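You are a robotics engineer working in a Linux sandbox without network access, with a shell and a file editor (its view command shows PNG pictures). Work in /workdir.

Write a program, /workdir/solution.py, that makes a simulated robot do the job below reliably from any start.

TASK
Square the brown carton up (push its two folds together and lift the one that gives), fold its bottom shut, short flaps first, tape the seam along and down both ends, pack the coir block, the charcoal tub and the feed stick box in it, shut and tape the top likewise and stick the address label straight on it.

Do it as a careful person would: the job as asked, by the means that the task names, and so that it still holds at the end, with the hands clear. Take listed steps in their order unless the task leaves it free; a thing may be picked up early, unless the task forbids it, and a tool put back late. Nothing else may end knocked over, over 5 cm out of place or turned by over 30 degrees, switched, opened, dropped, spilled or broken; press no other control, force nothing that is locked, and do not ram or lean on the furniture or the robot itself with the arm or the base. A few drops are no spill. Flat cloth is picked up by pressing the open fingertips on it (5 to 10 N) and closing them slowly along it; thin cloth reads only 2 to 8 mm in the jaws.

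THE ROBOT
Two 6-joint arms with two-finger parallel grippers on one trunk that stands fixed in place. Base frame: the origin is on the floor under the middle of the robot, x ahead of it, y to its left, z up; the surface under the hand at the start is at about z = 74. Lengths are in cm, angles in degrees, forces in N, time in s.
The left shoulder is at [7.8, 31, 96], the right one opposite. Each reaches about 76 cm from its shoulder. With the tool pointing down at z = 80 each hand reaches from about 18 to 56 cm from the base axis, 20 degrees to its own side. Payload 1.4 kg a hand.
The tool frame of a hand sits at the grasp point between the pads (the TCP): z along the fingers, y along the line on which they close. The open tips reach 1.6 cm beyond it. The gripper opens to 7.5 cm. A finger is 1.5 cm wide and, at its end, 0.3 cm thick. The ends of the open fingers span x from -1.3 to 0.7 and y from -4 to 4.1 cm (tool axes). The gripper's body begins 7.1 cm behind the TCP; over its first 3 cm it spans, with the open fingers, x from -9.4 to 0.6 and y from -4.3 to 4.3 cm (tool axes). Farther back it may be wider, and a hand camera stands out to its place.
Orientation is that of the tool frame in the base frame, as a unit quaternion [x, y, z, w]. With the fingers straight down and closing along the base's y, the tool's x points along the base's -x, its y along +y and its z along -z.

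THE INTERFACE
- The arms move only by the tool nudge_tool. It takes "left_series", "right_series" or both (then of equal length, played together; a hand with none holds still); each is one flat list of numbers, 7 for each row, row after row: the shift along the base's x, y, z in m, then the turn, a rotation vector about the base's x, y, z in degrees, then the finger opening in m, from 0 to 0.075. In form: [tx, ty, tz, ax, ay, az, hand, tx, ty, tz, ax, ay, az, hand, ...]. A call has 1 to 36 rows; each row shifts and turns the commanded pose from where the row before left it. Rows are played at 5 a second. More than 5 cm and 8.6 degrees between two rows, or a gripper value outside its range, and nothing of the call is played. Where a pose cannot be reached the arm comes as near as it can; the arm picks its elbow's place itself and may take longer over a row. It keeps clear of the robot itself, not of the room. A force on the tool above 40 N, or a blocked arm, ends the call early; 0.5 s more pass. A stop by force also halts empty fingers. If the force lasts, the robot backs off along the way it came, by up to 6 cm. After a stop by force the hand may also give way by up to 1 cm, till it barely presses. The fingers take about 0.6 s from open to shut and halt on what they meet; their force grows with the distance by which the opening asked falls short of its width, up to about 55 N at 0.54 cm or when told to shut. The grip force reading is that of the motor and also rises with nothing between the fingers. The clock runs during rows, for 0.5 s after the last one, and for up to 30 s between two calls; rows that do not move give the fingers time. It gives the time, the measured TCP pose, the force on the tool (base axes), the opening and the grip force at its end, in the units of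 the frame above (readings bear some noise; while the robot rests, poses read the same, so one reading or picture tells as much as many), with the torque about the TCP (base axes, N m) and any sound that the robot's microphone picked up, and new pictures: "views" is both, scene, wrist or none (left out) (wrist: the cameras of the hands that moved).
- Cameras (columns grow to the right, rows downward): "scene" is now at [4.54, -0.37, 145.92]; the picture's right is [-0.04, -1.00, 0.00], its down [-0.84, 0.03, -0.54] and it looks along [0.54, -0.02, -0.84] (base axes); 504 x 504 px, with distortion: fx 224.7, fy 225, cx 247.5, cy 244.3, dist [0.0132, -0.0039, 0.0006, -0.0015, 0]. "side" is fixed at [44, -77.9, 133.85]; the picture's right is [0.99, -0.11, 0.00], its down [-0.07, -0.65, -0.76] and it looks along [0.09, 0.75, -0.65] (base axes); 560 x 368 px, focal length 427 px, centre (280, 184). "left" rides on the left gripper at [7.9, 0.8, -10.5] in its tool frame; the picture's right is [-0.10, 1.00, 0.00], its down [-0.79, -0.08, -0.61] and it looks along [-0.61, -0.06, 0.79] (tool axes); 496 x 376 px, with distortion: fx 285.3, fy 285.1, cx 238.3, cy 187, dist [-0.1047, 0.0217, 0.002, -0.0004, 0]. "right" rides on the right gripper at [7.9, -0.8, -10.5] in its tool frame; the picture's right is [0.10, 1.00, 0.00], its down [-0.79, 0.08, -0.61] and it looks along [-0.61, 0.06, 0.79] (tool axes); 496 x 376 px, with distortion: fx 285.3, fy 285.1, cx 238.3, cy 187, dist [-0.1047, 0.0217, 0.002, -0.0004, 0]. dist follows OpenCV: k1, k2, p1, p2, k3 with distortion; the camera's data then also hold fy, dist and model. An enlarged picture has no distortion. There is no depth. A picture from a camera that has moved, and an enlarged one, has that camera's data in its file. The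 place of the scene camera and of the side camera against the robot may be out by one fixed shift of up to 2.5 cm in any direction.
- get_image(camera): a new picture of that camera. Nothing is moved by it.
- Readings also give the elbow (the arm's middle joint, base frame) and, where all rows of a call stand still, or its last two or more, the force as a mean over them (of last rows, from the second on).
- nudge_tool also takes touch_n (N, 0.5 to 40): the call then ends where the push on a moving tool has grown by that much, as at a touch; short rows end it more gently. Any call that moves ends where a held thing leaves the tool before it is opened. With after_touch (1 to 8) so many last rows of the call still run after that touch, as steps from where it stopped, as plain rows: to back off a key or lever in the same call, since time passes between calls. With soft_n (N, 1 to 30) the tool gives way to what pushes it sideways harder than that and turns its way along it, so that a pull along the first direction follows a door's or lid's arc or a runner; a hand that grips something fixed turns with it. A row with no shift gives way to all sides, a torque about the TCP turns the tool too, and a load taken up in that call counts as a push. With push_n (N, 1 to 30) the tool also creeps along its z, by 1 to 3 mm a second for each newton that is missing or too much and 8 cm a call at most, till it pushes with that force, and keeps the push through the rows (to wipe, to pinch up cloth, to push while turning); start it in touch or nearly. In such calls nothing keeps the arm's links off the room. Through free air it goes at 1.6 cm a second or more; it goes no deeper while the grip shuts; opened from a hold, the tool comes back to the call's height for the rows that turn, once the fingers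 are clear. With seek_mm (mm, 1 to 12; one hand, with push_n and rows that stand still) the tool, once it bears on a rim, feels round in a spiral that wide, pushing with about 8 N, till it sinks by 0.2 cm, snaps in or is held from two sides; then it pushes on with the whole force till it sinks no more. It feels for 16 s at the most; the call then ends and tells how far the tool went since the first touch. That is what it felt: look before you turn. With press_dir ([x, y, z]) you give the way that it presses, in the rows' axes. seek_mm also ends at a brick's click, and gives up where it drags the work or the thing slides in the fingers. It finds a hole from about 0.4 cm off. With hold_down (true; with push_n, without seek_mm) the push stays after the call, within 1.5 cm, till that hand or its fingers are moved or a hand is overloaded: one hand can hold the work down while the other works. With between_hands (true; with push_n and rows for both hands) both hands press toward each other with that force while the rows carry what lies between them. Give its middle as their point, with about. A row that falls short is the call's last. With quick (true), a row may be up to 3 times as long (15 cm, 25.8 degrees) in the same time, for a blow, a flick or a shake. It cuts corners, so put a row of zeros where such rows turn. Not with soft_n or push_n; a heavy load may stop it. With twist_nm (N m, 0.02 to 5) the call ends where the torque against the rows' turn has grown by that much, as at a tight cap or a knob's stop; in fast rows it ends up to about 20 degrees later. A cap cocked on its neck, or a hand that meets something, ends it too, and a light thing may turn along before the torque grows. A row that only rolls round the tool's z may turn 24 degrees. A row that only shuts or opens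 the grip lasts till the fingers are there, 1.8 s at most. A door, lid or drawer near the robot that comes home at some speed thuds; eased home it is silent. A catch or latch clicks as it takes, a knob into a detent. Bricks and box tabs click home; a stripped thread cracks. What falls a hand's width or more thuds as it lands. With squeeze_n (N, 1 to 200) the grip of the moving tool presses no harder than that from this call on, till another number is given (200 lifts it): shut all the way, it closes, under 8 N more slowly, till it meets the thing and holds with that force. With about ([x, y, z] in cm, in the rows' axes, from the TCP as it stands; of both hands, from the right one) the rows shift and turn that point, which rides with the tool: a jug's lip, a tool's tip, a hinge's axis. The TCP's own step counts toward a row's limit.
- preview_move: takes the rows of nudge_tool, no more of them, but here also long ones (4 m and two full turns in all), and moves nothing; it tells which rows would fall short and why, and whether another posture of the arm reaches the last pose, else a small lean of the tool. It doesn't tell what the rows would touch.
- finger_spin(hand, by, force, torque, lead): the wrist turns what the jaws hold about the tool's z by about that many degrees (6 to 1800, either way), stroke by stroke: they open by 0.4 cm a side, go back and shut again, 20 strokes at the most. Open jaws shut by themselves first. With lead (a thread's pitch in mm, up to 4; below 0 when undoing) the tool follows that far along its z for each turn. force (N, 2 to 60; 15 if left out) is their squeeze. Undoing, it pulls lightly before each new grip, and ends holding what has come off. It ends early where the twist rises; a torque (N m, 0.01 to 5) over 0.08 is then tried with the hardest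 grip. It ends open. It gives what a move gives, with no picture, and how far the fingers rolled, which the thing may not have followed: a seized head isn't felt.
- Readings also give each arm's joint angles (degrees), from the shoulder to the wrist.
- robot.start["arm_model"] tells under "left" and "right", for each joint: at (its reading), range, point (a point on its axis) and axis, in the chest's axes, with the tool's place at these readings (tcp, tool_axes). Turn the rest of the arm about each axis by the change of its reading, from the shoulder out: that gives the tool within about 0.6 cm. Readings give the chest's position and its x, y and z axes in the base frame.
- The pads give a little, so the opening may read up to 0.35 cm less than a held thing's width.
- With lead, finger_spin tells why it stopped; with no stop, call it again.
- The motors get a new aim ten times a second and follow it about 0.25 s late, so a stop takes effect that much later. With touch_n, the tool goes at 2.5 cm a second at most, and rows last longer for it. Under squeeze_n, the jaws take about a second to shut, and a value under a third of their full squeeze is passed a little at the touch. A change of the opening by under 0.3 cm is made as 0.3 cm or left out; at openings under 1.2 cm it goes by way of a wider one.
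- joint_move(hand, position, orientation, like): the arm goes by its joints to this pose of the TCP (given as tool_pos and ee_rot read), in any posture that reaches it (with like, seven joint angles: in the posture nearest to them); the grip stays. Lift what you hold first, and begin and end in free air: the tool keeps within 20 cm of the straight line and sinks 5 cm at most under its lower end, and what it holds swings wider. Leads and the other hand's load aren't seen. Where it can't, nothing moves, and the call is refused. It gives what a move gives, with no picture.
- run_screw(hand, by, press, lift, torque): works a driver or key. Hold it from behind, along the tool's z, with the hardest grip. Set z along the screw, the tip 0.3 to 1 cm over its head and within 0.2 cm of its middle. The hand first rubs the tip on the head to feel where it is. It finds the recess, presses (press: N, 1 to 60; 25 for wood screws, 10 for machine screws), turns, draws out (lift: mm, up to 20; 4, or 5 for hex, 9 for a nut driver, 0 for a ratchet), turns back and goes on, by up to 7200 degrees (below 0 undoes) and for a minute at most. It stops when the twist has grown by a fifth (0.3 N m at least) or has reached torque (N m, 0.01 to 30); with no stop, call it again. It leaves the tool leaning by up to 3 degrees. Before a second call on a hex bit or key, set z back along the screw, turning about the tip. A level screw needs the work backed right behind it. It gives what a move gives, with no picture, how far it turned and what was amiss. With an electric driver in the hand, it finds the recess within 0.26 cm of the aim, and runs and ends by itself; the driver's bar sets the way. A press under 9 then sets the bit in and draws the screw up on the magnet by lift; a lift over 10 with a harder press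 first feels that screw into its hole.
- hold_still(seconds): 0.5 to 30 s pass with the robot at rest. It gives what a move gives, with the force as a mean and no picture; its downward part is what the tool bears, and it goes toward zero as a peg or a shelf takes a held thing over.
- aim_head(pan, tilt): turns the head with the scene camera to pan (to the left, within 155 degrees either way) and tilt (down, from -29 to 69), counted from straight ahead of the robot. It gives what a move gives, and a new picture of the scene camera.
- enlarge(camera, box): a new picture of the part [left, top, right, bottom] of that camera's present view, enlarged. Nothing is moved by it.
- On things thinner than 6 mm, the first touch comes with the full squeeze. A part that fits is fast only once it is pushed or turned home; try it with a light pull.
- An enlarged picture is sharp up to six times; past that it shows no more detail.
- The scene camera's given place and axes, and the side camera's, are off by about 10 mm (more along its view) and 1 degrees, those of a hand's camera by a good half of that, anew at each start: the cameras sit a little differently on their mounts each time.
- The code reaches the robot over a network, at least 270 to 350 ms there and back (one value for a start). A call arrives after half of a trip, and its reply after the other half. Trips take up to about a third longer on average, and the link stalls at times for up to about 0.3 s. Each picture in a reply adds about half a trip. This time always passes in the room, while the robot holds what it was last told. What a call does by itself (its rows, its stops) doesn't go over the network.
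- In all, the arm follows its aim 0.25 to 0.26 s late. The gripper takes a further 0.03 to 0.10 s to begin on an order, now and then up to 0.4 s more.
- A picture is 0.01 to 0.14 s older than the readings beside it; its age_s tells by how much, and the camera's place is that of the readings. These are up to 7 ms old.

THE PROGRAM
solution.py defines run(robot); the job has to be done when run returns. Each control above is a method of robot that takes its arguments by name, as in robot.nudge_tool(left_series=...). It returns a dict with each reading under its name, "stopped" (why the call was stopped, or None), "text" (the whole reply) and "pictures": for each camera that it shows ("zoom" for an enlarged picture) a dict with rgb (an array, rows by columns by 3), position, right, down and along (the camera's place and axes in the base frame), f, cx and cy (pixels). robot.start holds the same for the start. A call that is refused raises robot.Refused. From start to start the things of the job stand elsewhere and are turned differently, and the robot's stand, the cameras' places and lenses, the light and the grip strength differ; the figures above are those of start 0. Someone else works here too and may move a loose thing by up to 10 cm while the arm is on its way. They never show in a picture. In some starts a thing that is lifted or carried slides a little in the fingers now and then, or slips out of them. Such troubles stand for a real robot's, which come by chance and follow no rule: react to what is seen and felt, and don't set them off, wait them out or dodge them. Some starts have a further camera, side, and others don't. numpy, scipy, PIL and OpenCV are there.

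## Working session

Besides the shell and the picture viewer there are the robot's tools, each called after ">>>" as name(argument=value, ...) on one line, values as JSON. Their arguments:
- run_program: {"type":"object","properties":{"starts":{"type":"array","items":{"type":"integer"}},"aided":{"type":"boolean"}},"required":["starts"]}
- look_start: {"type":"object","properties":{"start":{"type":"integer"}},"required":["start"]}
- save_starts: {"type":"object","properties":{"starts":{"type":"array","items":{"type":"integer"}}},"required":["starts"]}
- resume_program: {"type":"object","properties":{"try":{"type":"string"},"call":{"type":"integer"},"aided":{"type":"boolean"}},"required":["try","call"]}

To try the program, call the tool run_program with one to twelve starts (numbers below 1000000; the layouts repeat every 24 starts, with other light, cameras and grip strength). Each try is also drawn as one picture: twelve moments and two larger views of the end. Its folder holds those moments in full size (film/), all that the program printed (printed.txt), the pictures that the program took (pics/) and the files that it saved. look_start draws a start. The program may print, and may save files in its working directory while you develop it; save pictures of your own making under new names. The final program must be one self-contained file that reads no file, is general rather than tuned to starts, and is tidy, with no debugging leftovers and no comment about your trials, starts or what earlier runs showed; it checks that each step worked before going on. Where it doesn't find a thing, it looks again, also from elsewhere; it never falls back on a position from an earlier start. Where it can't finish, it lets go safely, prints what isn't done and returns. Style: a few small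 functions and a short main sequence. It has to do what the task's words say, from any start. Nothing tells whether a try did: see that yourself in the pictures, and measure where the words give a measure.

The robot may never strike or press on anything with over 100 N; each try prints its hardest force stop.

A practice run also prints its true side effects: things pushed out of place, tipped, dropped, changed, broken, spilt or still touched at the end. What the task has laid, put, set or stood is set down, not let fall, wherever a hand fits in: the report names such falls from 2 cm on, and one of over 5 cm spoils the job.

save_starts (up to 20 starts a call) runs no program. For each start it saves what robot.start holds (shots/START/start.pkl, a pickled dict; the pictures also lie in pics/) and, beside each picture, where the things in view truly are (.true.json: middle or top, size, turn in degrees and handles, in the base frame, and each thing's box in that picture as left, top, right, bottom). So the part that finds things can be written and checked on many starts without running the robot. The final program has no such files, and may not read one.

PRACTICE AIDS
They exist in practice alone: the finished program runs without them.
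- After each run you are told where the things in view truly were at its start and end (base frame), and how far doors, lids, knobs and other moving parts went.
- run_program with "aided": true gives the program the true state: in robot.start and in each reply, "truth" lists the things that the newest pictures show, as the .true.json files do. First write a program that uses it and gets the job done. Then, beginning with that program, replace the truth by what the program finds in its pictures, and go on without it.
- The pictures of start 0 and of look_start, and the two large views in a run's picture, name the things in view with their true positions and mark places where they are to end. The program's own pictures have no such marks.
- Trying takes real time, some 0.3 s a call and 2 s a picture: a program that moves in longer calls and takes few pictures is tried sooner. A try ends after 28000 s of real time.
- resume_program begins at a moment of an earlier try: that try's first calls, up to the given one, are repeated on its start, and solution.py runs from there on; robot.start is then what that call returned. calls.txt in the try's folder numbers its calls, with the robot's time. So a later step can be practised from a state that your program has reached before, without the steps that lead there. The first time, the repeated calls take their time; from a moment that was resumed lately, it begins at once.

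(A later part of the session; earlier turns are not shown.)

```bash
cd /workdir; cat src/d_cal.py src/e_plan.py src/f_carton.py src/g_a_things.py src/g_job.py
```

```text
# ---------------------------------------------------------------- calibration on the flat carton

FLAT_MIDDLE = vec(0, -7.5, 1)
FLAT_EDGES = Edges([edge for s in (-1, 1) for edge in (
    ((12.7 * s, -24.5, 1.25), (12.7 * s, -5, 1.25), (s, 0, 0)),
    ((12.7 * s, -3, 0.3), (12.7 * s, 10, 0.3), (s, 0, 0)),
    ((6 * s, 10.7, 0.5), (11.5 * s, 10.7, 0.5), Y),
    ((6 * s, -25.7, 1.2), (11.5 * s, -25.7, 1.2), -Y),
    ((0.3 * s, 11.1, 0.6), (4 * s, 11.1, 0.6), Y),
    ((0.3 * s, -26.1, 1.1), (4 * s, -26.1, 1.1), -Y))])
ARM_SPREAD = vec(1, 1.5, 1.5, 5, 3, 4, 2, 2, 1.5, 1, 1, 1, 0.5, 0.5, 0.5)
HEAD_SPREAD = vec(1.5, 1.5, 1.5, 1, 1, 1)


def looking_pose(hand, eye, target, fingers_side):
    """The tool pose that puts the hand's camera at eye, with the target just above the fingers."""
    down = tool_axes(target - eye, fingers_side)
    axes = np.column_stack([-down[:, 1], down[:, 0], down[:, 2]]) @ rot(X, -11)
    return Pose(eye, axes) @ hand_camera(hand).inverse()


def looking_poses(space, hand, middle, count):
    """Poses for looking at a point on the table that differ as much as can be in the wrist's joints."""
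    arm, boxes, other, options = space.rig.arms[hand], space.boxes(), space.other(hand), []
    for back, aside, height, side in product((-24, -14, -4, 4), range(-22, 23, 11), (26, 33), range(0, 360, 30)):
        pose = looking_pose(hand, middle + vec(back, aside, height), middle, heading(side))
        q, margin = arm.joints(pose)
        if (margin > 8 and q[1] > -15 and q[2] < 135 and abs(q[4]) < 60 and (pose @ hand_camera(hand)).pos[0] > 21
                and space.room(hand, pose, boxes, OPEN, other) > 1.5 and boxes.gaps(space.balls(hand, pose)).min() > 7):
            options.append((q, pose))
    if not options:
        return []
    weight = vec(1, 0.5, 0.5, 1, 1, 0.5)
    chosen = [min(options, key=lambda o: o[1].axes[2, 2] + abs(o[0][5]) / 300)]
    while len(chosen) < min(count, len(options)):
        chosen.append(max(options, key=lambda o: min(norm((o[0] - c[0]) * weight) for c in chosen)))
    ordered = chosen[:1]
    while len(ordered) < len(chosen):
        left = [c for c in chosen if not any(c is o for o in ordered)]
        ordered.append(min(left, key=lambda c: norm(c[0] - ordered[-1][0])))
    return [pose for _, pose in ordered]


class Survey:
    """Fits the errors of both arms and of the head to pictures of the flat carton."""

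    def __init__(self, rig, carton):
        self.rig, self.matches = rig, []
        self.eye = rig.whole.nominal.pos
        self.start = vec(*carton.pos[:2], bearing(carton.axes[:, 0]))
        self.spread = np.concatenate([ARM_SPREAD, ARM_SPREAD, HEAD_SPREAD, (4, 4, 4)])
        self.values = np.zeros(len(self.spread))
        self.apply(self.values)

    def apply(self, values):
        for arm, errors in zip(self.rig.arms.values(), (values[:15], values[15:30])):
            arm.set_errors(errors)
        self.rig.head = Pose(values[30:33]) @ Pose().turned(from_rotvec(values[33:36]), self.eye)
        self.carton = level(*(self.start + values[36:]))

    def misfit(self, values):
        self.apply(values)
        parts = [values / self.spread]
        for hand, arm in self.rig.arms.items():
            for q in self.anchors(hand):
                parts.append((arm.pose_at(q).pos - tool_pose(hand, q).pos) / 0.7)
        for match in self.matches:
            self.rig.locate(match.view)
            pixels = match.misfit(self.carton) / match.scale
            parts.append(0.25 * np.sign(pixels) * np.sqrt(np.log1p(pixels ** 2)))
        return np.concatenate(parts)

    @staticmethod
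    def anchors(hand):
        """Postures with the hand straight down, where the readings place the fingertips well."""
        return [joints_for(hand, Pose((x, y * SIDE[hand], 80), DOWN))[0] for x, y in ((32, 32), (32, 8), (48, 20))]

    def solve(self):
        self.values = least_squares(self.misfit, self.values, x_scale=self.spread, max_nfev=12).x
        self.apply(self.values)

    def add(self, view, reach):
        """Takes a picture into the fit, if it shows enough of the carton's outline."""
        edges, own = FLAT_EDGES, np.zeros(6)
        pose = lambda x: Pose(x[:3]) @ self.carton.turned(from_rotvec(x[3:]), view.camera.pos)
        shift = best_shift(view, edges, self.carton, reach)
        for window in (18, 10, 5, 3):
            match = Match(view, edges, pose(own), window, shift)
            own = least_squares(lambda x: np.r_[match.misfit(pose(x)), x[:3] / 2, x[3:] / 4], own,
                                loss="cauchy", f_scale=window / 6).x
            shift = (0, 0)
        if (abs(match.misfit(pose(own))) < 1).sum() < 70:
            return False
        self.matches.append(match)
        for match.scale in (20.0, 1.5):
            self.solve()
        return True


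def find_mount(arm, views):
    """Where the hand's camera sits on its mount, from the fingertips in its pictures."""
    tips, view = fingertips([v.rgb for v in views]), copy.copy(views[0])

    def misfit(shift):
        view.camera = view.nominal + shift
        return (view.pixels([(0.6, -3.9, 1.6), (0.6, 3.9, 1.6)]) - tips).ravel()
    fit = least_squares(misfit, np.zeros(3))
    if abs(fit.fun).max() < 4 and norm(fit.x) < 3:
        arm.mount = fit.x




def fit_flat(view, pose):
    """The flat carton's pose by its edges in one picture, and how many points bear it out."""
    change, at = np.zeros(3), lambda change: pose @ level(*change, 0)
    shift = best_shift(view, FLAT_EDGES, pose, 27)
    for window in (18, 10, 5, 4):
        match = Match(view, FLAT_EDGES, at(change), window, shift)
        change = least_squares(lambda x: np.r_[match.misfit(at(x)), x], change, loss="cauchy", f_scale=window / 5).x
        shift = (0, 0)
    return at(change), (abs(match.misfit(at(change))) < 2).sum()

# ---------------------------------------------------------------- keeping clear of things

FINGER = np.array([(x, y, z, r) for xs, y, z, r in (
    ((0.45, -0.15), 0.1, 1.38, 0.22), ((0.35, -0.9), 0.15, 0.5, 0.33), ((0.3, -0.9, -2.1), 0.25, -0.6, 0.4),
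    ((0.15, -1.6, -3.3), 0.45, -2, 0.55), ((-0.1, -2.6, -5), 0.8, -3.5, 0.8),
    ((-0.4, -3, -5.5, -8.2), 1.2, -5.2, 1.15)) for x in xs])
PALM = np.array([(x, y, -7.25, 1.15) for x in (-0.2, -3.1, -6, -8.9) for y in (-2.9, 0, 2.9)]
                + [(-4.4, 0, -10.5, 3.1), (-4.4, 0, -13.5, 3.1), (1, 0, -11, 1.6), (4.5, 0, -11.5, 1.6),
                   (8.2, -1.3, -11.8, 2), (8.2, 1.3, -11.8, 2)])
LINK_RADII = vec(3.3, 3.3, 3.3, 4.1, 4.1, 4.3, 4, 4, 4, 4, 5, 4, 4, 4)
STAND = [(Pose((-3, 0, 70)), vec(17, 45, 19.3)), (Pose((0, 0, 120)), vec(5, 5, 32))]


def carried(pose, balls):
    return np.column_stack([pose @ balls[:, :3], balls[:, 3]])


def hand_balls(width):
    finger = FINGER + (0, width / 2, 0, 0)
    return np.vstack([finger, finger * (1, -1, 1, 1), PALM])


def link_balls(arm, q):
    shoulder, elbow, joint, centre, _ = arm_links(arm.hand, q + arm.offsets)
    motor = unit(cross(centre - joint, heading(q[0] + 90)))
    points = [centre + 6 * motor, centre + 3.5 * motor, (centre + joint) / 2 + 4.5 * motor, centre, (centre + joint) / 2,
              *np.linspace(joint, elbow, 6), *np.linspace(elbow, shoulder, 6)[1:4]]
    return np.column_stack([arm.base @ points, LINK_RADII])


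def ball_gap(these, those):
    apart = np.linalg.norm(these[:, None, :3] - those[None, :, :3], axis=2)
    return (apart - these[:, 3:] - those[:, 3]).min()


class Boxes:
    """Obstacles, each a pose and its half sizes."""

    def __init__(self, boxes):
        self.pos = np.array([pose.pos for pose, _ in boxes])[:, None]
        self.axes = np.array([pose.axes for pose, _ in boxes])
        self.half = np.array([half for _, half in boxes])[:, None]

    def gaps(self, balls):
        out = abs((balls[:, :3] - self.pos) @ self.axes) - self.half
        return (np.linalg.norm(np.maximum(out, 0), axis=2) + np.minimum(out.max(2), 0)).min(0) - balls[:, 3]


def tool_turns(max_tilt=90, step=15, about=-Z):
    """Tool axes that point within max_tilt of a direction, with the camera on every side."""
    frame = tool_axes(about, X if abs(about[0]) < 0.9 else Z)
    return [frame @ rot(heading(side), tilt) @ rot(Z, roll)
            for tilt in np.arange(0, max_tilt + 1, step)
            for side in np.linspace(0, 360, max(1, round(360 * sin(tilt) / step)), endpoint=False)
            for roll in np.arange(0, 360, 1.5 * step)]


def stopovers(first, last):
    """Joint angles to try on the way from one posture to another: none, then the arm raised, then any nearby."""
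    inside = lambda q: np.clip(q, JOINT_LOW + 10, JOINT_HIGH - 10)
    yield first
    for lift in (10, 20, 30, 42):
        for q in (first, last):
            yield inside(q + vec(0, -1, 0, 1, 0, 0) * min(lift, q[1] + 15))
    random = np.random.default_rng(0)
    for attempt in range(500):
        spread = vec(12, 12, 12, 18, 18, 18) * min(0.4 + attempt / 50, 2.5)
        yield inside(first + (last - first) * random.uniform(-0.1, 1.1) + spread * random.normal(size=6) - (0, 12, 0, -8, 0, 0))


class Space:
    """Knows what stands in the room, rates hand poses by the room they leave and finds ways between them."""

    def __init__(self, rig):
        self.rig, self.stand = rig, Boxes(STAND)
        self.things = {"table": [(Pose((90, 0, TABLE - 20)), vec(80, 120, 20))]}
        self.loads = {hand: np.zeros((0, 4)) for hand in SIDE}

    def boxes(self, without=(), more=()):
        return Boxes([box for name, boxes in self.things.items() if name not in without for box in boxes] + list(more))

    def balls(self, hand, pose=None, width=None, q=None, load=True):
        pose = pose or self.rig.aim(hand)
        width = self.rig.width(hand) if width is None else width
        q = self.rig.arms[hand].joints(pose)[0] if q is None else q
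        return np.vstack([carried(pose, np.vstack([hand_balls(width), self.loads[hand][:None if load else 0]])),
                          link_balls(self.rig.arms[hand], q)])

    def other(self, hand):
        return self.balls("left" if hand == "right" else "right")

    def room(self, hand, pose, boxes, width=None, other=None, touch=None):
        """The least of the pose's margins, in cm; touch = (point, radius) marks the part that is meant to touch."""
        q, margin = self.rig.arms[hand].joints(pose)
        if margin < 0:
            return margin / 5
        balls = self.balls(hand, pose, width, q)
        gaps = boxes.gaps(balls)
        if touch is not None:
            gaps += 3 * np.clip(1.5 - np.linalg.norm(balls[:, :3] - touch[0], axis=1) / touch[1], 0, 1)
        apart = 9 if other is None else ball_gap(balls, other) - 1.5
        return min(margin / 5, gaps.min(), self.stand.gaps(balls[:-2]).min() - 1.5, apart)

    @staticmethod
    def best(options, rooms, what, cost=lambda option: 0, enough=2.0, least=0.2):
        """The option with the most room for its cost; rooms(option) yields its margins one by one."""
        chosen, top = None, -np.inf
        for option in sorted(options, key=cost):
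            price, room = cost(option), enough
            if enough - price <= top:
                break
            for margin in rooms(option):
                room = min(room, margin)
                if room < least or room - price <= top:
                    break
            else:
                chosen, top = option, room - price
        if chosen is None:
            raise Failed("found no way to " + what)
        return chosen

    def way(self, hand, goal, width=None):
        """A free way by the joints from where the hand is to the goal."""
        arm, start, boxes, other = self.rig.arms[hand], self.rig.aim(hand), self.boxes(), self.other(hand)
        room = lambda pose: self.room(hand, pose, boxes, width, other)
        ends = [(pose, room(pose)) for pose in (start, goal)]

        def leg(a, b):
            poses = [arm.pose_at(q) for q in np.linspace(a, b, int(abs(b - a).max() / 4) + 2)[1:]]
            needed = lambda pose: min(1.8, *(at - 0.15 + 0.12 * norm(pose.pos - end.pos) for end, at in ends))
            return poses if all(room(pose) >= needed(pose) for pose in poses[::-1]) else None

        first, last = arm.joints(start)[0], arm.joints(goal)[0]
        trees = [[(first, [])], [(last, [])]]
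        for middle in stopovers(first, last):
            links = []
            for tree in trees:
                q, path = min(tree, key=lambda node: norm(node[0] - middle))
                links.append(leg(q, middle))
                if links[-1]:
                    tree.append((middle, path + links[-1]))
            if all(links):
                return trees[0][-1][1] + trees[1][-1][1][-2::-1] + [goal]
        raise Failed("found no free way for the %s hand" % hand)

    def travel(self, hand, goal, width=None, speed=4.5, rest=0):
        """Takes the hand to the goal; its opening changes on the way, where there is the most room."""
        before = self.rig.width(hand)
        way = self.way(hand, goal, before if width is None else max(before, width))
        legs = [(way, width, rest)]
        if width is not None and abs(width - before) > 0.5:
            boxes = self.boxes()
            rooms = [min(4, boxes.gaps(self.balls(hand, pose)).min()) for pose in [self.rig.aim(hand)] + way[:-1]]
            split = int(np.argmax(rooms))
            legs = [(way[:split], None, 0), (way[split:], width, rest)]
        for poses, grip, rows in legs:
            if poses and not self.rig.move({hand: poses}, speed=speed, grip=grip, rest=rows):
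                raise Failed("the %s arm was stopped on its way" % hand)

# ---------------------------------------------------------------- the carton

LENGTH, WIDTH, HEIGHT, CARD = 22.0, 15.0, 10.2, 0.3
LONG, SHORT = ("front", "back"), ("left", "right")
BOTTOM, TOP = -1, 1
CUBE = np.array([(x, y, z) for x in (-1, 1) for y in (-1, 1) for z in (-1, 1)])


class Carton:
    """Its own x runs from bottom to top, y from the right wall to the left one, z from the front wall to the back."""

    def __init__(self, pose, angle=2.0, flaps=None):
        self.pose, self.angle = pose, angle
        self.flaps = dict(flaps or {(wall, end): 0.0 for wall in LONG + SHORT for end in (BOTTOM, TOP)})

    def changed(self, pose=None, angle=None, flaps=()):
        return Carton(pose or self.pose, self.angle if angle is None else angle, {**self.flaps, **dict(flaps)})

    def wall(self, name):
        """The middle of a wall's inner face, with x to the top and z outwards."""
        slant = WIDTH / 2 * vec(0, -cos(self.angle), sin(self.angle))
        across = vec(0, sin(self.angle), cos(self.angle))
        middle, out = {"front": (0 * Z, -Z), "back": (2 * slant, Z), "left": (slant + Y * LENGTH / 2, across),
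                       "right": (slant - Y * LENGTH / 2, -across)}[name]
        return self.pose @ Pose(middle + Z * CARD, np.column_stack([X, cross(out, X), out]))

    def flap(self, name, end, angle=None):
        """The middle of a flap's crease, with x along the flap to its free edge and z outwards."""
        angle = self.flaps[name, end] if angle is None else angle
        crease = HEIGHT / 2 - (0.4 if name in SHORT else 0)
        return self.wall(name) @ placed(vec(end * crease, 0, CARD / 2), rot(Z, 90 - 90 * end) @ rot(Y, angle), Z * CARD / 2)

    def panels(self):
        panels = {}
        for name, span, depth in [(name, LENGTH, 7.6) for name in LONG] + [(name, WIDTH, 7.6) for name in SHORT]:
            height = HEIGHT / 2 - (0.4 if name in SHORT else 0)
            panels[name] = self.wall(name) @ Pose(Z * CARD / 2), vec(height, (span + CARD) / 2, CARD / 2)
            for end in (BOTTOM, TOP):
                panels[name, end] = (self.flap(name, end) @ Pose((depth / 2, 0, CARD / 2)),
                                     vec(depth / 2, span / 2 - 0.35, CARD / 2))
        return panels

    def boxes(self, without=()):
        return [box for name, box in self.panels().items() if name not in without]

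    def balls(self):
        grid = np.array(list(product(np.linspace(-1, 1, 3), np.linspace(-1, 1, 7), [0])))
        return np.vstack([carried(pose, np.column_stack([grid * half, grid[:, 2] + 0.3])) for pose, half in self.boxes()])

    def corners(self):
        return np.vstack([pose @ (CUBE * half) for pose, half in self.boxes()])

    def middle(self):
        return (self.wall("front").pos + self.wall("back").pos) / 2

    def moved(self, x, y, yaw, tip, lift=0.0):
        """The carton with its middle over (x, y), tipped away from the robot by `tip` degrees and resting on the table."""
        turned = self.changed(Pose(axes=rot(Z, yaw) @ rot(Y, tip)))
        shift = vec(x, y, TABLE + lift) - vec(*turned.middle()[:2], turned.corners()[:, 2].min())
        return turned.changed(turned.pose + shift)

    def stance(self):
        """Where its middle is, how it is turned and how far it is tipped."""
        yaw = bearing(self.pose.axes[:, 1]) - 90
        up = rot(Z, -yaw) @ self.pose.axes[:, 2]
        return vec(*self.middle()[:2], yaw, wrap(np.degrees(np.arctan2(up[0], up[2])) - 135) + 135)


# ---------------------------------------------------------------- the other things

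COIR, FEED, TUB, GUN, LABEL = "coir block", "feed stick box", "charcoal tub", "tape gun", "address label"
SIZES = {COIR: vec(10, 5.2, 3.6), FEED: vec(8.5, 4.8, 3), TUB: vec(5.2, 5.2, 5.6)}
ROLL, ROLLER = vec(3.75, 0.95, 2.9), vec(14.2, -5.1, 3)
LABEL_HALF = vec(5.7, 3.8, 0)

# How a thing looks, how it may be turned, the height of its frame, and the boxes that it takes up.
Kind = namedtuple("Kind", "shape yaws z boxes")


def good_kind(name, shape, yaws=range(0, 180, 30)):
    return Kind(shape, yaws, TABLE, [(Pose(Z * SIZES[name][2] / 2), SIZES[name] / 2)])


KINDS = {
    COIR: good_kind(COIR, [(box_points((low, -2.6, 0), (high, 2.6, 3.6)), colour)
                           for low, high, colour in ((-5, -2.7, "rust"), (2.7, 5, "rust"), (-2.7, 2.7, "plain"))]),
    FEED: good_kind(FEED, [(box_points((-4.25, -2.4, 0), (4.25, 2.4, 3)), "yellow")]),
    TUB: good_kind(TUB, [(drum_points(0, 0, 2.6, 0, 5.6), "dark")], [0]),
    GUN: Kind([(drum_points(*ROLL[:2], 5.4, 0.4, 5.4), "rust"), (drum_points(*ROLL[:2], 3.8, 5.4, 5.6), "green"),
               (box_points((-15.3, -2.8, 1.4), (-2.2, -0.6, 4.6)), "green")], range(-30, 91, 30), TABLE,
              [(Pose(ROLL, rot(Z, angle)), vec(5, 2.1, 2.9)) for angle in (0, 45, 90, 135)]
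              + [(Pose((-8.75, -1.7, 3)), vec(6.55, 1.1, 1.6)), (Pose((13.5, -4.3, 2.9)), vec(2, 2, 2.9))]),
    LABEL: Kind([(box_points((-3.3, -6, -7.5), (8.5, 6, 0)), "dark"), (box_points(-LABEL_HALF, LABEL_HALF), "plain")],
                range(-45, 46, 30), TABLE + 7.5, [(Pose((2.6, 0, -3.75)), vec(5.9, 6, 3.75))])}
HANDLE = KINDS[GUN]._replace(shape=KINDS[GUN].shape[2:])
FLAT = Kind([(box_points((-12.7, -26, 0), (12.7, 11, 0.8)), "card")], range(-60, 61, 20), TABLE, [])


# ---------------------------------------------------------------- the job's state

PARK = {"left": Pose((24, 42, 99), DOWN), "right": Pose((20, -57, 100), rot(Z, -45) @ DOWN)}


def other_hand(hand):
    return "left" if hand == "right" else "right"


def touching(point, axes, normal, width=SHUT):
    """The pose with these axes whose fingertips just touch the plane through a point."""
    pose = placed(point, axes, TIP)
    balls = carried(pose, hand_balls(width)[:2 * len(FINGER)])
    return pose - normal * ((balls[:, :3] - point) @ normal - balls[:, 3]).min()


def drawn_back(pose, distance):
    return pose @ Pose(-Z * distance)


class Job:
    """The robot and what it knows of the things."""

    def __init__(self, robot):
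        self.rig = Rig(robot)
        self.space = Space(self.rig)
        self.places, self.held, self.turned, self.edge = {}, {}, set(), 19.0

    def expect(self, carton):
        self.carton = carton
        self.space.things["carton"] = carton.boxes()

    def put(self, name, pose):
        self.places[name] = pose
        self.space.things[name] = [(pose @ box, half) for box, half in KINDS[name].boxes]

    def hold(self, hand, name, grip, balls):
        """Notes that a hand has taken a thing; grip is the tool's pose in the thing's frame."""
        self.space.things.pop(name, None)
        self.held[hand] = name, grip
        self.space.loads[hand] = carried(grip.inverse(), balls)

    def release(self, hand):
        self.held.pop(hand, None)
        self.space.loads[hand] = np.zeros((0, 4))

    def around(self, carton, without=(), more=()):
        """The obstacles, with the carton as given."""
        return self.space.boxes(["carton"], carton.boxes(without) + list(more))

    def park(self, *hands):
        for hand in hands or SIDE:
            if self.rig.aim(hand).gap(PARK[hand])[0] > 3:
                self.space.travel(hand, PARK[hand])

    def press(self, hand, pose, force, at=TIP):
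        return self.rig.arms[hand].pressing(pose, force, at)

    def hidden(self, view, point, carton=True):
        """Marks where the arms or the carton may stand between the camera and a point."""
        nearer = lambda at: norm(at - view.camera.pos) < norm(point - view.camera.pos) + 1
        balls = np.vstack([self.space.balls(hand, self.rig.pose(hand), load=False) for hand in SIDE])
        boxes = self.space.things.get("carton", []) if carton else []
        return covered(view, [ball for ball in balls if nearer(ball[:3])], [box for box in boxes if nearer(box[0].pos)])
```

```bash
cd /workdir; cat src/g_look.py src/g_see.py src/h_square.py
```

```text
# ---------------------------------------------------------------- looking round

def around_point(point, radius):
    return point + CUBE * (radius, radius, 3)


def views_of(job, middle, radius):
    """Pictures of a part of the table: from the head, again with the arms parked, then from the hands."""
    yield job.rig.zoom(around_point(middle, radius))
    job.park()
    yield job.rig.zoom(around_point(middle, radius + 10))
    for hand in SIDE:
        for pose in looking_poses(job.space, hand, middle, 2):
            job.space.travel(hand, pose, rest=1)
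            yield job.rig.look(hand)
        job.park(hand)


def spot(job, view, kind, middle, radius, least=0.35):
    """The pose of a thing that a picture shows on the table within the radius, or None."""
    allowed = lambda at: norm((at - middle)[:2]) < radius and job.edge - 2 < at[0] < job.edge + 46
    return Sight(view, job.hidden(view, middle, kind is not FLAT)).find(kind.shape, kind.yaws, allowed, kind.z, least)


def search(job, kind, middle, radius, what):
    for view in views_of(job, middle, radius):
        pose = spot(job, view, kind, middle, radius)
        if pose:
            return pose
    raise Failed("the %s is not to be seen" % what)


def locate(job, name, middle=None, radius=14):
    """Looks for a thing round where it was, and then more closely where it is found."""
    pose = search(job, KINDS[name], job.places[name].pos if middle is None else middle, radius, name)
    if radius > 20:
        pose = search(job, KINDS[name], pose.pos, 18 if name == GUN else 12, name)
    job.put(name, pose)


def look_again(job, view, kind, before):
    """The pose in which a new picture shows a thing, or None if it has been moved."""
    sight = Sight(view, job.hidden(view, before.pos, kind is not FLAT))
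    pose = sight.refine(kind.shape, (*before.pos[:2], bearing(before.axes[:, 0]), kind.z), 0.5)
    pose = Pose(pose.pos, before.axes) if len(kind.yaws) == 1 else pose
    off, turn = pose.gap(before)
    return pose if off < 2 and turn < 12 and sight.filled(kind.shape, pose) > 0.45 else None


def confirm(job, hand, name):
    """Checks from the approaching hand that a thing still lies there, and gives the small shift that it sees."""
    before = job.places[name]
    pose = look_again(job, job.rig.look(hand), HANDLE if name == GUN else KINDS[name], before)
    if pose is None:
        job.park(hand)
        locate(job, name, radius=25)
        raise Failed("the %s was not under the hand" % name)
    job.put(name, pose)
    return pose @ before.inverse()


def table_edge(sight, flat):
    """Where the table begins, as far as the robot's stand lets it be seen."""
    xs = np.arange(19.5, flat.pos[0], 0.25)
    pixels = sight.view.pixels([[(x, y, TABLE) for y in range(-55, 10)] for x in xs])
    table = (sample(sight.evidence["plain"], pixels) > 0).mean(1) > 0.2
    return xs[np.argmax(np.convolve(table, np.ones(8), "valid"))]


def poster_box(sight, edge):
    """The poster as a wall, from the step in brightness at its foot."""
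    bright, line = tints(sight.view.rgb)[..., 2], np.outer(np.linspace(-19, 19, 40), Y)

    def step(pose):
        before, behind = (sight.view.pixels(pose @ (line + X * depth)) for depth in (-0.7, 0.9))
        plain = np.minimum(*(sample(sight.evidence["plain"], pixels) for pixels in (before, behind))) > 0
        return ((sample(bright, behind) - sample(bright, before)).clip(-0.15, 0.15) * plain).mean()
    foot = max((level(*place) for place in product(np.arange(edge + 36, edge + 58, 0.7), (-25, -15, -5), range(-30, 31, 2))),
               key=step)
    return foot @ Pose(axes=rot(Y, 15)) @ Pose((10, 0, 12)), vec(10, 30, 18)


def look_round(job):
    """Finds the flat carton, the table's edge, the poster and all the things."""
    flat = search(job, FLAT, vec(42, -22, TABLE), 28, "carton")
    job.expect(Carton(flat))
    view = job.rig.zoom(around_point(vec(52, -18, TABLE), 42))
    sight = Sight(view, job.hidden(view, flat.pos, False))
    job.edge = table_edge(sight, flat)
    job.space.things["poster"] = [poster_box(sight, job.edge)]
    for name in KINDS:
        middle = vec(job.edge + 20, flat.pos[1] + (-35 if name == GUN else 24), TABLE)
        pose = spot(job, view, KINDS[name], middle, 30)
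        job.put(name, pose) if pose else locate(job, name, middle, 30)


def calibrate(job):
    """Both hands and the head look at the flat carton, which tells how far their readings are off."""
    rig, space = job.rig, job.space
    survey = Survey(rig, job.carton.pose)
    look_from_head = lambda: rig.zoom(survey.carton @ (FLAT_MIDDLE + CUBE * (16, 23, 1)))
    survey.add(look_from_head(), 45)
    for hand in ("right", "left"):
        views = []
        for pose in looking_poses(space, hand, survey.carton @ FLAT_MIDDLE, 7):
            space.travel(hand, pose, rest=2)
            views.append(rig.look(hand))
            find_mount(rig.arms[hand], views)
            survey.add(rig.locate(views[-1]), 66 if len(views) < 3 else 36)
        job.park(hand)
    flat, count = fit_flat(look_from_head(), survey.carton)
    if count < 70 or flat.gap(survey.carton)[0] > 0.3 or len(survey.matches) < 10:
        raise Failed("the carton did not lie still, or was hard to see")


def get_to_know(job):
    job.rig.move(PARK, speed=4)
    job.rig.face_table()
    look_round(job)
    calibrate(job)
    look_round(job)
    job.homes = dict(job.places)


# ---------------------------------------------------------------- seeing the opened carton

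class Likeness:
    """Rates a carton by how well its faces, drawn into a picture, meet the card's colour and the edges there."""

    def __init__(self, sight, table_from, shrink):
        self.view, self.shrink, eye = sight.view, shrink, sight.view.camera.pos
        small = lambda image: cv2.resize(np.float32(image), None, fx=1 / shrink, fy=1 / shrink, interpolation=cv2.INTER_AREA)
        self.seen, self.per_cm = small(sight.seen) > 0.99, self.view.focal[0] / shrink / 70
        grid = np.moveaxis(np.indices(self.seen.shape)[::-1], 0, -1)
        self.rays = np.float32(self.view.rays((grid + 0.5) * shrink - 0.5))
        on_table = eye[0] + self.rays[..., 0] * (TABLE - eye[2]) / self.rays[..., 2] > table_from
        card = -small(np.max([sight.evidence[colour] for colour in ("plain", "yellow", "green")], 0))
        self.card = np.where(on_table & (small(sight.evidence["dark"]) < 0), card, card.clip(None, 0))
        tint = cv2.GaussianBlur(small(tints(self.view.rgb) * (1.5, 1.5, 1)), (0, 0), 0.7)
        steps = [np.linalg.norm(np.roll(tint, 2, axis) - np.roll(tint, -1, axis), axis=2) for axis in (0, 1)]
        self.edges = [(step / (np.hypot(*steps) + 0.1) - 0.25) * self.seen / 3 for step in steps]

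    def draw(self, carton):
        """The number of the panel that is seen at each pixel."""
        faces, depths = np.zeros(self.seen.shape, np.uint8), np.full(self.seen.shape, 1e3, np.float32)
        boxes, camera = carton.boxes(), self.view.camera
        corners = np.array([pose @ (half * [(1, 1, 0), (1, -1, 0), (-1, -1, 0), (-1, 1, 0)]) for pose, half in boxes])
        pixels, ranges = (self.view.pixels(corners) + 0.5) / self.shrink - 0.5, (camera.inverse() @ corners)[..., 2]
        for number, (pose, _) in enumerate(boxes):
            low, high = (np.clip(end(pixels[number], 0), 0, min(faces.shape) - 1).astype(int) for end in (np.min, np.max))
            window = np.s_[low[1]:high[1] + 2, low[0]:high[0] + 2]
            inside = cv2.fillConvexPoly(0 * faces[window], np.int32((pixels[number] - low) * 16), 1, shift=4) > 0
            normal = np.float32(pose.axes[:, 2] / ((pose.pos - camera.pos) @ pose.axes[:, 2]))
            depth = 1 / (self.rays[window] @ normal).clip(*np.float32([1 / ranges[number].max(), 1 / ranges[number].min()]))
            inside &= depth < depths[window] - 0.02
            faces[window][inside], depths[window][inside] = number + 1, depth[inside]
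        return faces

    def score(self, carton):
        faces = self.draw(carton)
        edges = sum(self.edges[axis][np.roll(faces, 2, axis) != np.roll(faces, -1, axis)].sum() for axis in (0, 1))
        return self.card[faces > 0].sum() / self.per_cm ** 2 + 2 * edges / self.per_cm

    def quality(self, carton):
        """Near 1 if card fills the carton's outline and ends there."""
        inside, band = np.uint8(self.draw(carton) > 0), np.ones((2 * int(self.per_cm) + 1,) * 2, np.uint8)
        share = lambda part, sign: (sign * self.card[part > 0] > 0.3).sum() / (20 + (part * self.seen).sum())
        return 1 - share(inside - cv2.erode(inside, band), -1) - share(cv2.dilate(inside, band) - inside, 1)


def climb(rate, carton, step, least_step, flaps=()):
    """Tries small changes of the carton's place, its walls' angle and these flaps, and keeps what rates better."""
    random, best = np.random.default_rng(0), rate(carton)
    while step > least_step:
        change = step * random.normal(size=4 + len(flaps)) * (random.random(4 + len(flaps)) < 2 / (4 + len(flaps)))
        if change.any():
            trial = carton.changed(angle=np.clip(carton.angle + 5 * change[3], 2, 120),
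                                   flaps={flap: carton.flaps[flap] + 10 * turn for flap, turn in zip(flaps, change[4:])})
            trial = trial.moved(*carton.stance() + change[:4] * (1, 1, 5, 0))
            score = rate(trial)
            carton, best, step = (trial, score, step) if score > best else (carton, best, step * 0.985)
    return carton


def fit_carton_to(coarse, fine, guess):
    """Fits the carton's place, the angle of its walls and the flaps that show at its upper end."""
    end = {90: BOTTOM, 270: TOP}.get(90 * round(guess.stance()[3] / 90))
    flaps = [(wall, end) for wall in LONG + SHORT * all(guess.flaps[wall, end] < 20 for wall in LONG)] if end else []
    doubt = lambda carton: sum(min(2.5, abs(carton.flaps[flap] - guess.flaps[flap]) / 8) for flap in flaps)
    rough, exact = (lambda carton, likeness=likeness: likeness.score(carton) - doubt(carton) for likeness in (coarse, fine))
    carton = climb(rough, guess, 2, 0.2)
    for flap in flaps * 2:
        carton = max((carton.changed(flaps={flap: angle}) for angle in np.arange(-12, 103, 3.0)), key=exact)
        carton = climb(exact, carton, 0.25, 0.15)
    return climb(exact, carton, 0.4, 0.04, flaps)


# ---------------------------------------------------------------- squaring the carton up
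# Each of the four poses below is given in the flat carton's frame, for a choice of lean and the walls' angle.

def on_strip(lean, angle=0, outward=0, height=0.4):
    """The left fingertips on the strip of the lower flap that the upper one leaves bare."""
    return placed(vec(-12 - outward, 0, height), tool_axes(vec(sin(lean[0]), -lean[1], -cos(lean[0])), Y), TIP)


def at_fold(lean, angle, gap=0):
    """The right fingertips beside the fold that gives."""
    point = vec(-3, -11.2 - WIDTH * cos(angle) - gap, max(0.15, WIDTH * sin(angle) - 0.3 - angle / 70))
    return placed(point, rot(Y, -lean) @ tool_axes(vec(0, sin(8), -cos(8)), -X), TIP)


def slid(angle):
    """The carton is moved to the right while it is bent, to leave room on its left."""
    return Y * np.interp(angle, (32, 95), (0, -8))


def at_foot(lean, angle, gap=0):
    """The left fingertips against the fold that stays on the table."""
    point = vec(-1, 11.1 + (CARD - 0.9 * cos(angle)) / sin(angle) + gap, 1.3) + slid(angle)
    along = X * lean + rot(X, -np.interp(angle, (40, 90, 110), (20, 40, 50))) @ -Z
    return placed(point, tool_axes(along, -X), TIP)


def over_fold(lean, angle, gap=0):
    """The right fingers, a little open, astride the raised fold."""
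    axes = rot(Y, -lean) @ tool_axes(vec(0, sin(40), -cos(40)), -X)
    reach = np.interp(angle, (35, 50, 70, 90, 110), (4, 3.3, 2.5, 2, 1.5))
    height = 0.7 + WIDTH * (1 if 90 < angle < 109 else sin(angle))
    return placed(vec(-1, reach - gap - 11 - WIDTH * cos(angle), height) + slid(angle), axes, TIP + Y * 1.5)


SQUARING = {on_strip: ("left", list(product((36, 32, 42), (0.15, 0.4))), (2, 45, 85), SHUT),
            at_fold: ("right", (0, 15, -15, 30), (2, 45, 85), SHUT),
            at_foot: ("left", (0.3, 0, 0.6), (32, 70, 90, 108), SHUT),
            over_fold: ("right", (0, 15, -15, 30), (32, 70, 108, 135), 3)}


def bent(flat, angle):
    return Carton(flat @ Pose(slid(angle)), angle)


def squaring_rooms(job, flat, part, lean):
    hand, _, angles, width = SQUARING[part]
    for angle, gap in [(angle, 0) for angle in angles] + [(32, 4.5), (95, 3)] * (part is over_fold):
        pose, carton = flat @ part(lean, angle, gap) + Z * gap / 2, bent(flat, angle) if part in (at_foot, over_fold) else Carton(flat, angle)
        boxes = job.space.boxes(["carton"]) if part is over_fold else job.around(carton)
        yield job.space.room(hand, pose, boxes, width, touch=(pose @ TIP, 6)) + (0.7 if part is at_foot else 0)


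def squaring_lean(job, part):
    leans = SQUARING[part][1]
    return job.space.best(leans, lambda lean: squaring_rooms(job, job.carton.pose, part, lean),
                          "square the carton", lambda lean: leans.index(lean) / 4, 1.5, -0.3)


def squaring_place(job):
    """Where the flat carton is best opened: on the table, within both hands' reach and clear of the other things."""
    flat, things = job.carton.pose, job.space.boxes(["carton", "table"])
    gap = lambda carton: things.gaps(carton.balls()).min()
    places = [flat] + [level(x, flat.pos[1] + aside, yaw) for x, aside, yaw in product(
        np.arange(max(43, job.edge + 15), 55, 2), range(-10, 11, 2), range(-24, 13, 6))]

    def rooms(place):
        yield 2 * ((place @ vec(-14.3, 0, 0))[0] - job.edge)
        yield gap(Carton(place)) + (2 if place is flat else -0.5)
        yield min(gap(Carton(flat.towards(place, part))) for part in (0.3, 0.6)) + 1.5 - min(1, gap(job.carton))
        yield min(gap(bent(place @ Pose(Y * 2.5), 135)), gap(bent(place, 70)))
        for part, (_, leans, _, _) in SQUARING.items():
            yield max(min(squaring_rooms(job, place, part, lean)) for lean in leans[:4])
    cost = lambda place: 0 if place is flat else 0.6 + flat.gap(place)[0] / 30 + flat.gap(place)[1] / 80
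    return job.space.best(places, rooms, "open the carton", cost, 1.6, -0.3)


def see_flat(job):
    flat = search(job, FLAT, job.carton.pose @ FLAT_MIDDLE, 24, "carton")
    job.expect(Carton(flat))


def slide_flat(job, goal):
    """A fingertip of each hand presses on the flat carton and slides it over the table."""
    rig, space = job.rig, job.space
    path = [job.carton.pose.towards(goal, part) for part in np.linspace(0, 1, 4)]
    spots, ways, boxes = {"left": vec(-1, 6.5, 1), "right": vec(-1, -16, 1.1)}, {}, space.boxes(["carton"])
    for hand, spot in spots.items():
        others = ([space.balls("left", pose, SHUT) for pose in ways["left"]] if ways else
                  [carried(flat, np.array([(0, -19, 12, 11)])) for flat in path])
        rooms = lambda axes: (space.room(hand, touching(flat @ spot, axes, Z), boxes, SHUT, other, (flat @ spot, 4))
                              for flat, other in zip(path, others))
        axes = space.best(tool_turns(48, 12), rooms, "slide the carton", lambda axes: 5 + 5 * axes[2, 2])
        ways[hand] = [touching(flat @ spot, axes, Z) for flat in path]
        space.travel(hand, ways[hand][0] + Z * 2, width=SHUT)
    confirm_flat(job)
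    for hand, way in ways.items():
        ways[hand] = [pose + Z * lower for lower in [(rig.touch(hand, -Z, 3.5).pos - way[0].pos)[2]] for pose in way]
    pressed = lambda poses, pull: {hand: [job.press(hand, pose, pull * unit(way[-1].pos - way[0].pos) - Z * 7)
                                          for pose in way[poses]] for hand, way in ways.items()}
    rig.move(pressed(np.s_[:1], 0), speed=0.5, rest=1)
    rig.move(pressed(np.s_[:], 3), speed=0.8, rest=1)
    rig.move({hand: [rig.pose(hand), rig.pose(hand) + Z * 4] for hand in SIDE}, speed=1)
    job.expect(Carton(goal))
    job.park()
    see_flat(job)


def confirm_flat(job):
    flat = job.carton.pose
    seen = look_again(job, job.rig.zoom(around_point(flat @ FLAT_MIDDLE, 24)), FLAT, flat)
    if seen is None or seen.gap(flat)[0] > 1.2:
        raise Failed("the carton was not under the hands")


def ease_open(job):
    """The left hand holds the lower wall down while the right one pushes its fold in and lifts it."""
    rig, space = job.rig, job.space
    left_lean, right_lean = squaring_lean(job, on_strip), squaring_lean(job, at_fold)
    flat, frames = job.carton.pose, {}
    for hand, beside in (("right", at_fold(right_lean, 0, 1.5)), ("left", on_strip(left_lean, 0, 2, 0.1))):
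        space.travel(hand, flat @ beside + Z * 2.5, width=SHUT)
        confirm_flat(job)
        rig.move({hand: flat @ beside + Z * 1.2}, speed=1)
        frames[hand] = flat + Z * (rig.touch(hand, -Z, 2.7).pos - (flat @ beside).pos)[2]
    left = lambda outward, height: frames["left"] @ on_strip(left_lean, 0, outward, height)
    right = lambda angle, gap=0: frames["right"] @ at_fold(right_lean, angle, gap)
    hold = lambda force: job.press("left", left(0, 0.4), flat.axes @ vec(0, -force, -16))
    push = lambda angle: job.press("right", right(angle), flat.axes @ vec(0, np.interp(angle, (20, 60), (7, 3)), 2 * (angle > 3)))
    rig.move({"left": [left(2, 0.75), left(0, 0.75), left(0, 0.3), hold(0)]}, speed=0.4, rest=2)
    rig.move({"right": [right(0, 1), push(0)], "left": [hold(0), hold(3)]}, speed=0.5, rest=1)
    for angles in (np.linspace(4, 30, 7), np.linspace(34, 85, 12)):
        rig.move({"right": [push(angle) for angle in angles]}, speed=0.6, rest=1)
    rig.move({"right": [right(70), right(55), right(36), right(36, 2.5) + Z * 3], "left": [hold(2)] + [hold(0)] * 3}, speed=1)
    rig.move({"left": [left(0, 0.6), left(1.5, 2), left(5, 5)]}, speed=1)
    job.expect(Carton(flat, 32))


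def bend_square(job):
    """Pushes the two folds together and on past square, so that the walls spring back to it."""
    rig, space, start = job.rig, job.space, job.carton.angle
    flat = job.carton.pose @ Pose(-slid(start))
    left_lean, right_lean = squaring_lean(job, at_foot), squaring_lean(job, over_fold)
    left = lambda angle, force, gap=0: job.press("left", flat @ at_foot(left_lean, angle, gap), flat.axes @ Y * -force)
    right = lambda angle, force, gap=0: job.press("right", flat @ over_fold(right_lean, angle, gap), flat.axes @ Y * force)
    space.travel("left", left(start, 0, 1) + Z * 5, width=SHUT)
    space.travel("right", right(start, 0, 4.5) + Z * 2, width=3)
    confirm_carton(job)
    rig.move({"left": [left(start, 0, 1), left(start, 0, 0.5)],
              "right": [right(start, 0, 4) + Z * 0.6, right(start, 0, 1) + Z * 0.3]}, speed=1.2)
    angles = np.linspace(start, 108, 16)
    rig.move({"left": [left(angle, 2) for angle in angles], "right": [right(angle, 2) for angle in angles]}, speed=0.8, rest=1)
    rig.move({"right": [right(111, 1), right(116, 0), right(116, 0), right(116, 0)],
              "left": [left(110, 0), left(110, 0, 1.5) + Z, left(110, 0, 4) + Z * 4.5, left(110, 0, 13) + Z * 16]}, speed=1)
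    rig.move({"right": [right(angle, 0) for angle in np.linspace(116, 142, 6)]}, speed=0.8, rest=8)
    rig.move({"right": [right(angle, 0) for angle in np.linspace(142, 95, 8)] + [right(95, 0, 3) + Z * 2.5]}, speed=1.2)
    job.expect(Carton(flat @ Pose(slid(95) + Y * 2.4), 86))


def square_up(job):
    if job.carton.angle < 12:
        for attempt in range(3):
            place = squaring_place(job)
            if place.gap(job.carton.pose)[0] < 1.5 and place.gap(job.carton.pose)[1] < 7:
                break
            slide_flat(job, place)
        ease_open(job)
        see_carton(job)
    if 12 <= job.carton.angle < 80:
        bend_square(job)
        see_carton(job)
    if job.carton.angle < 80:
        raise Failed("the carton did not stay square")
```

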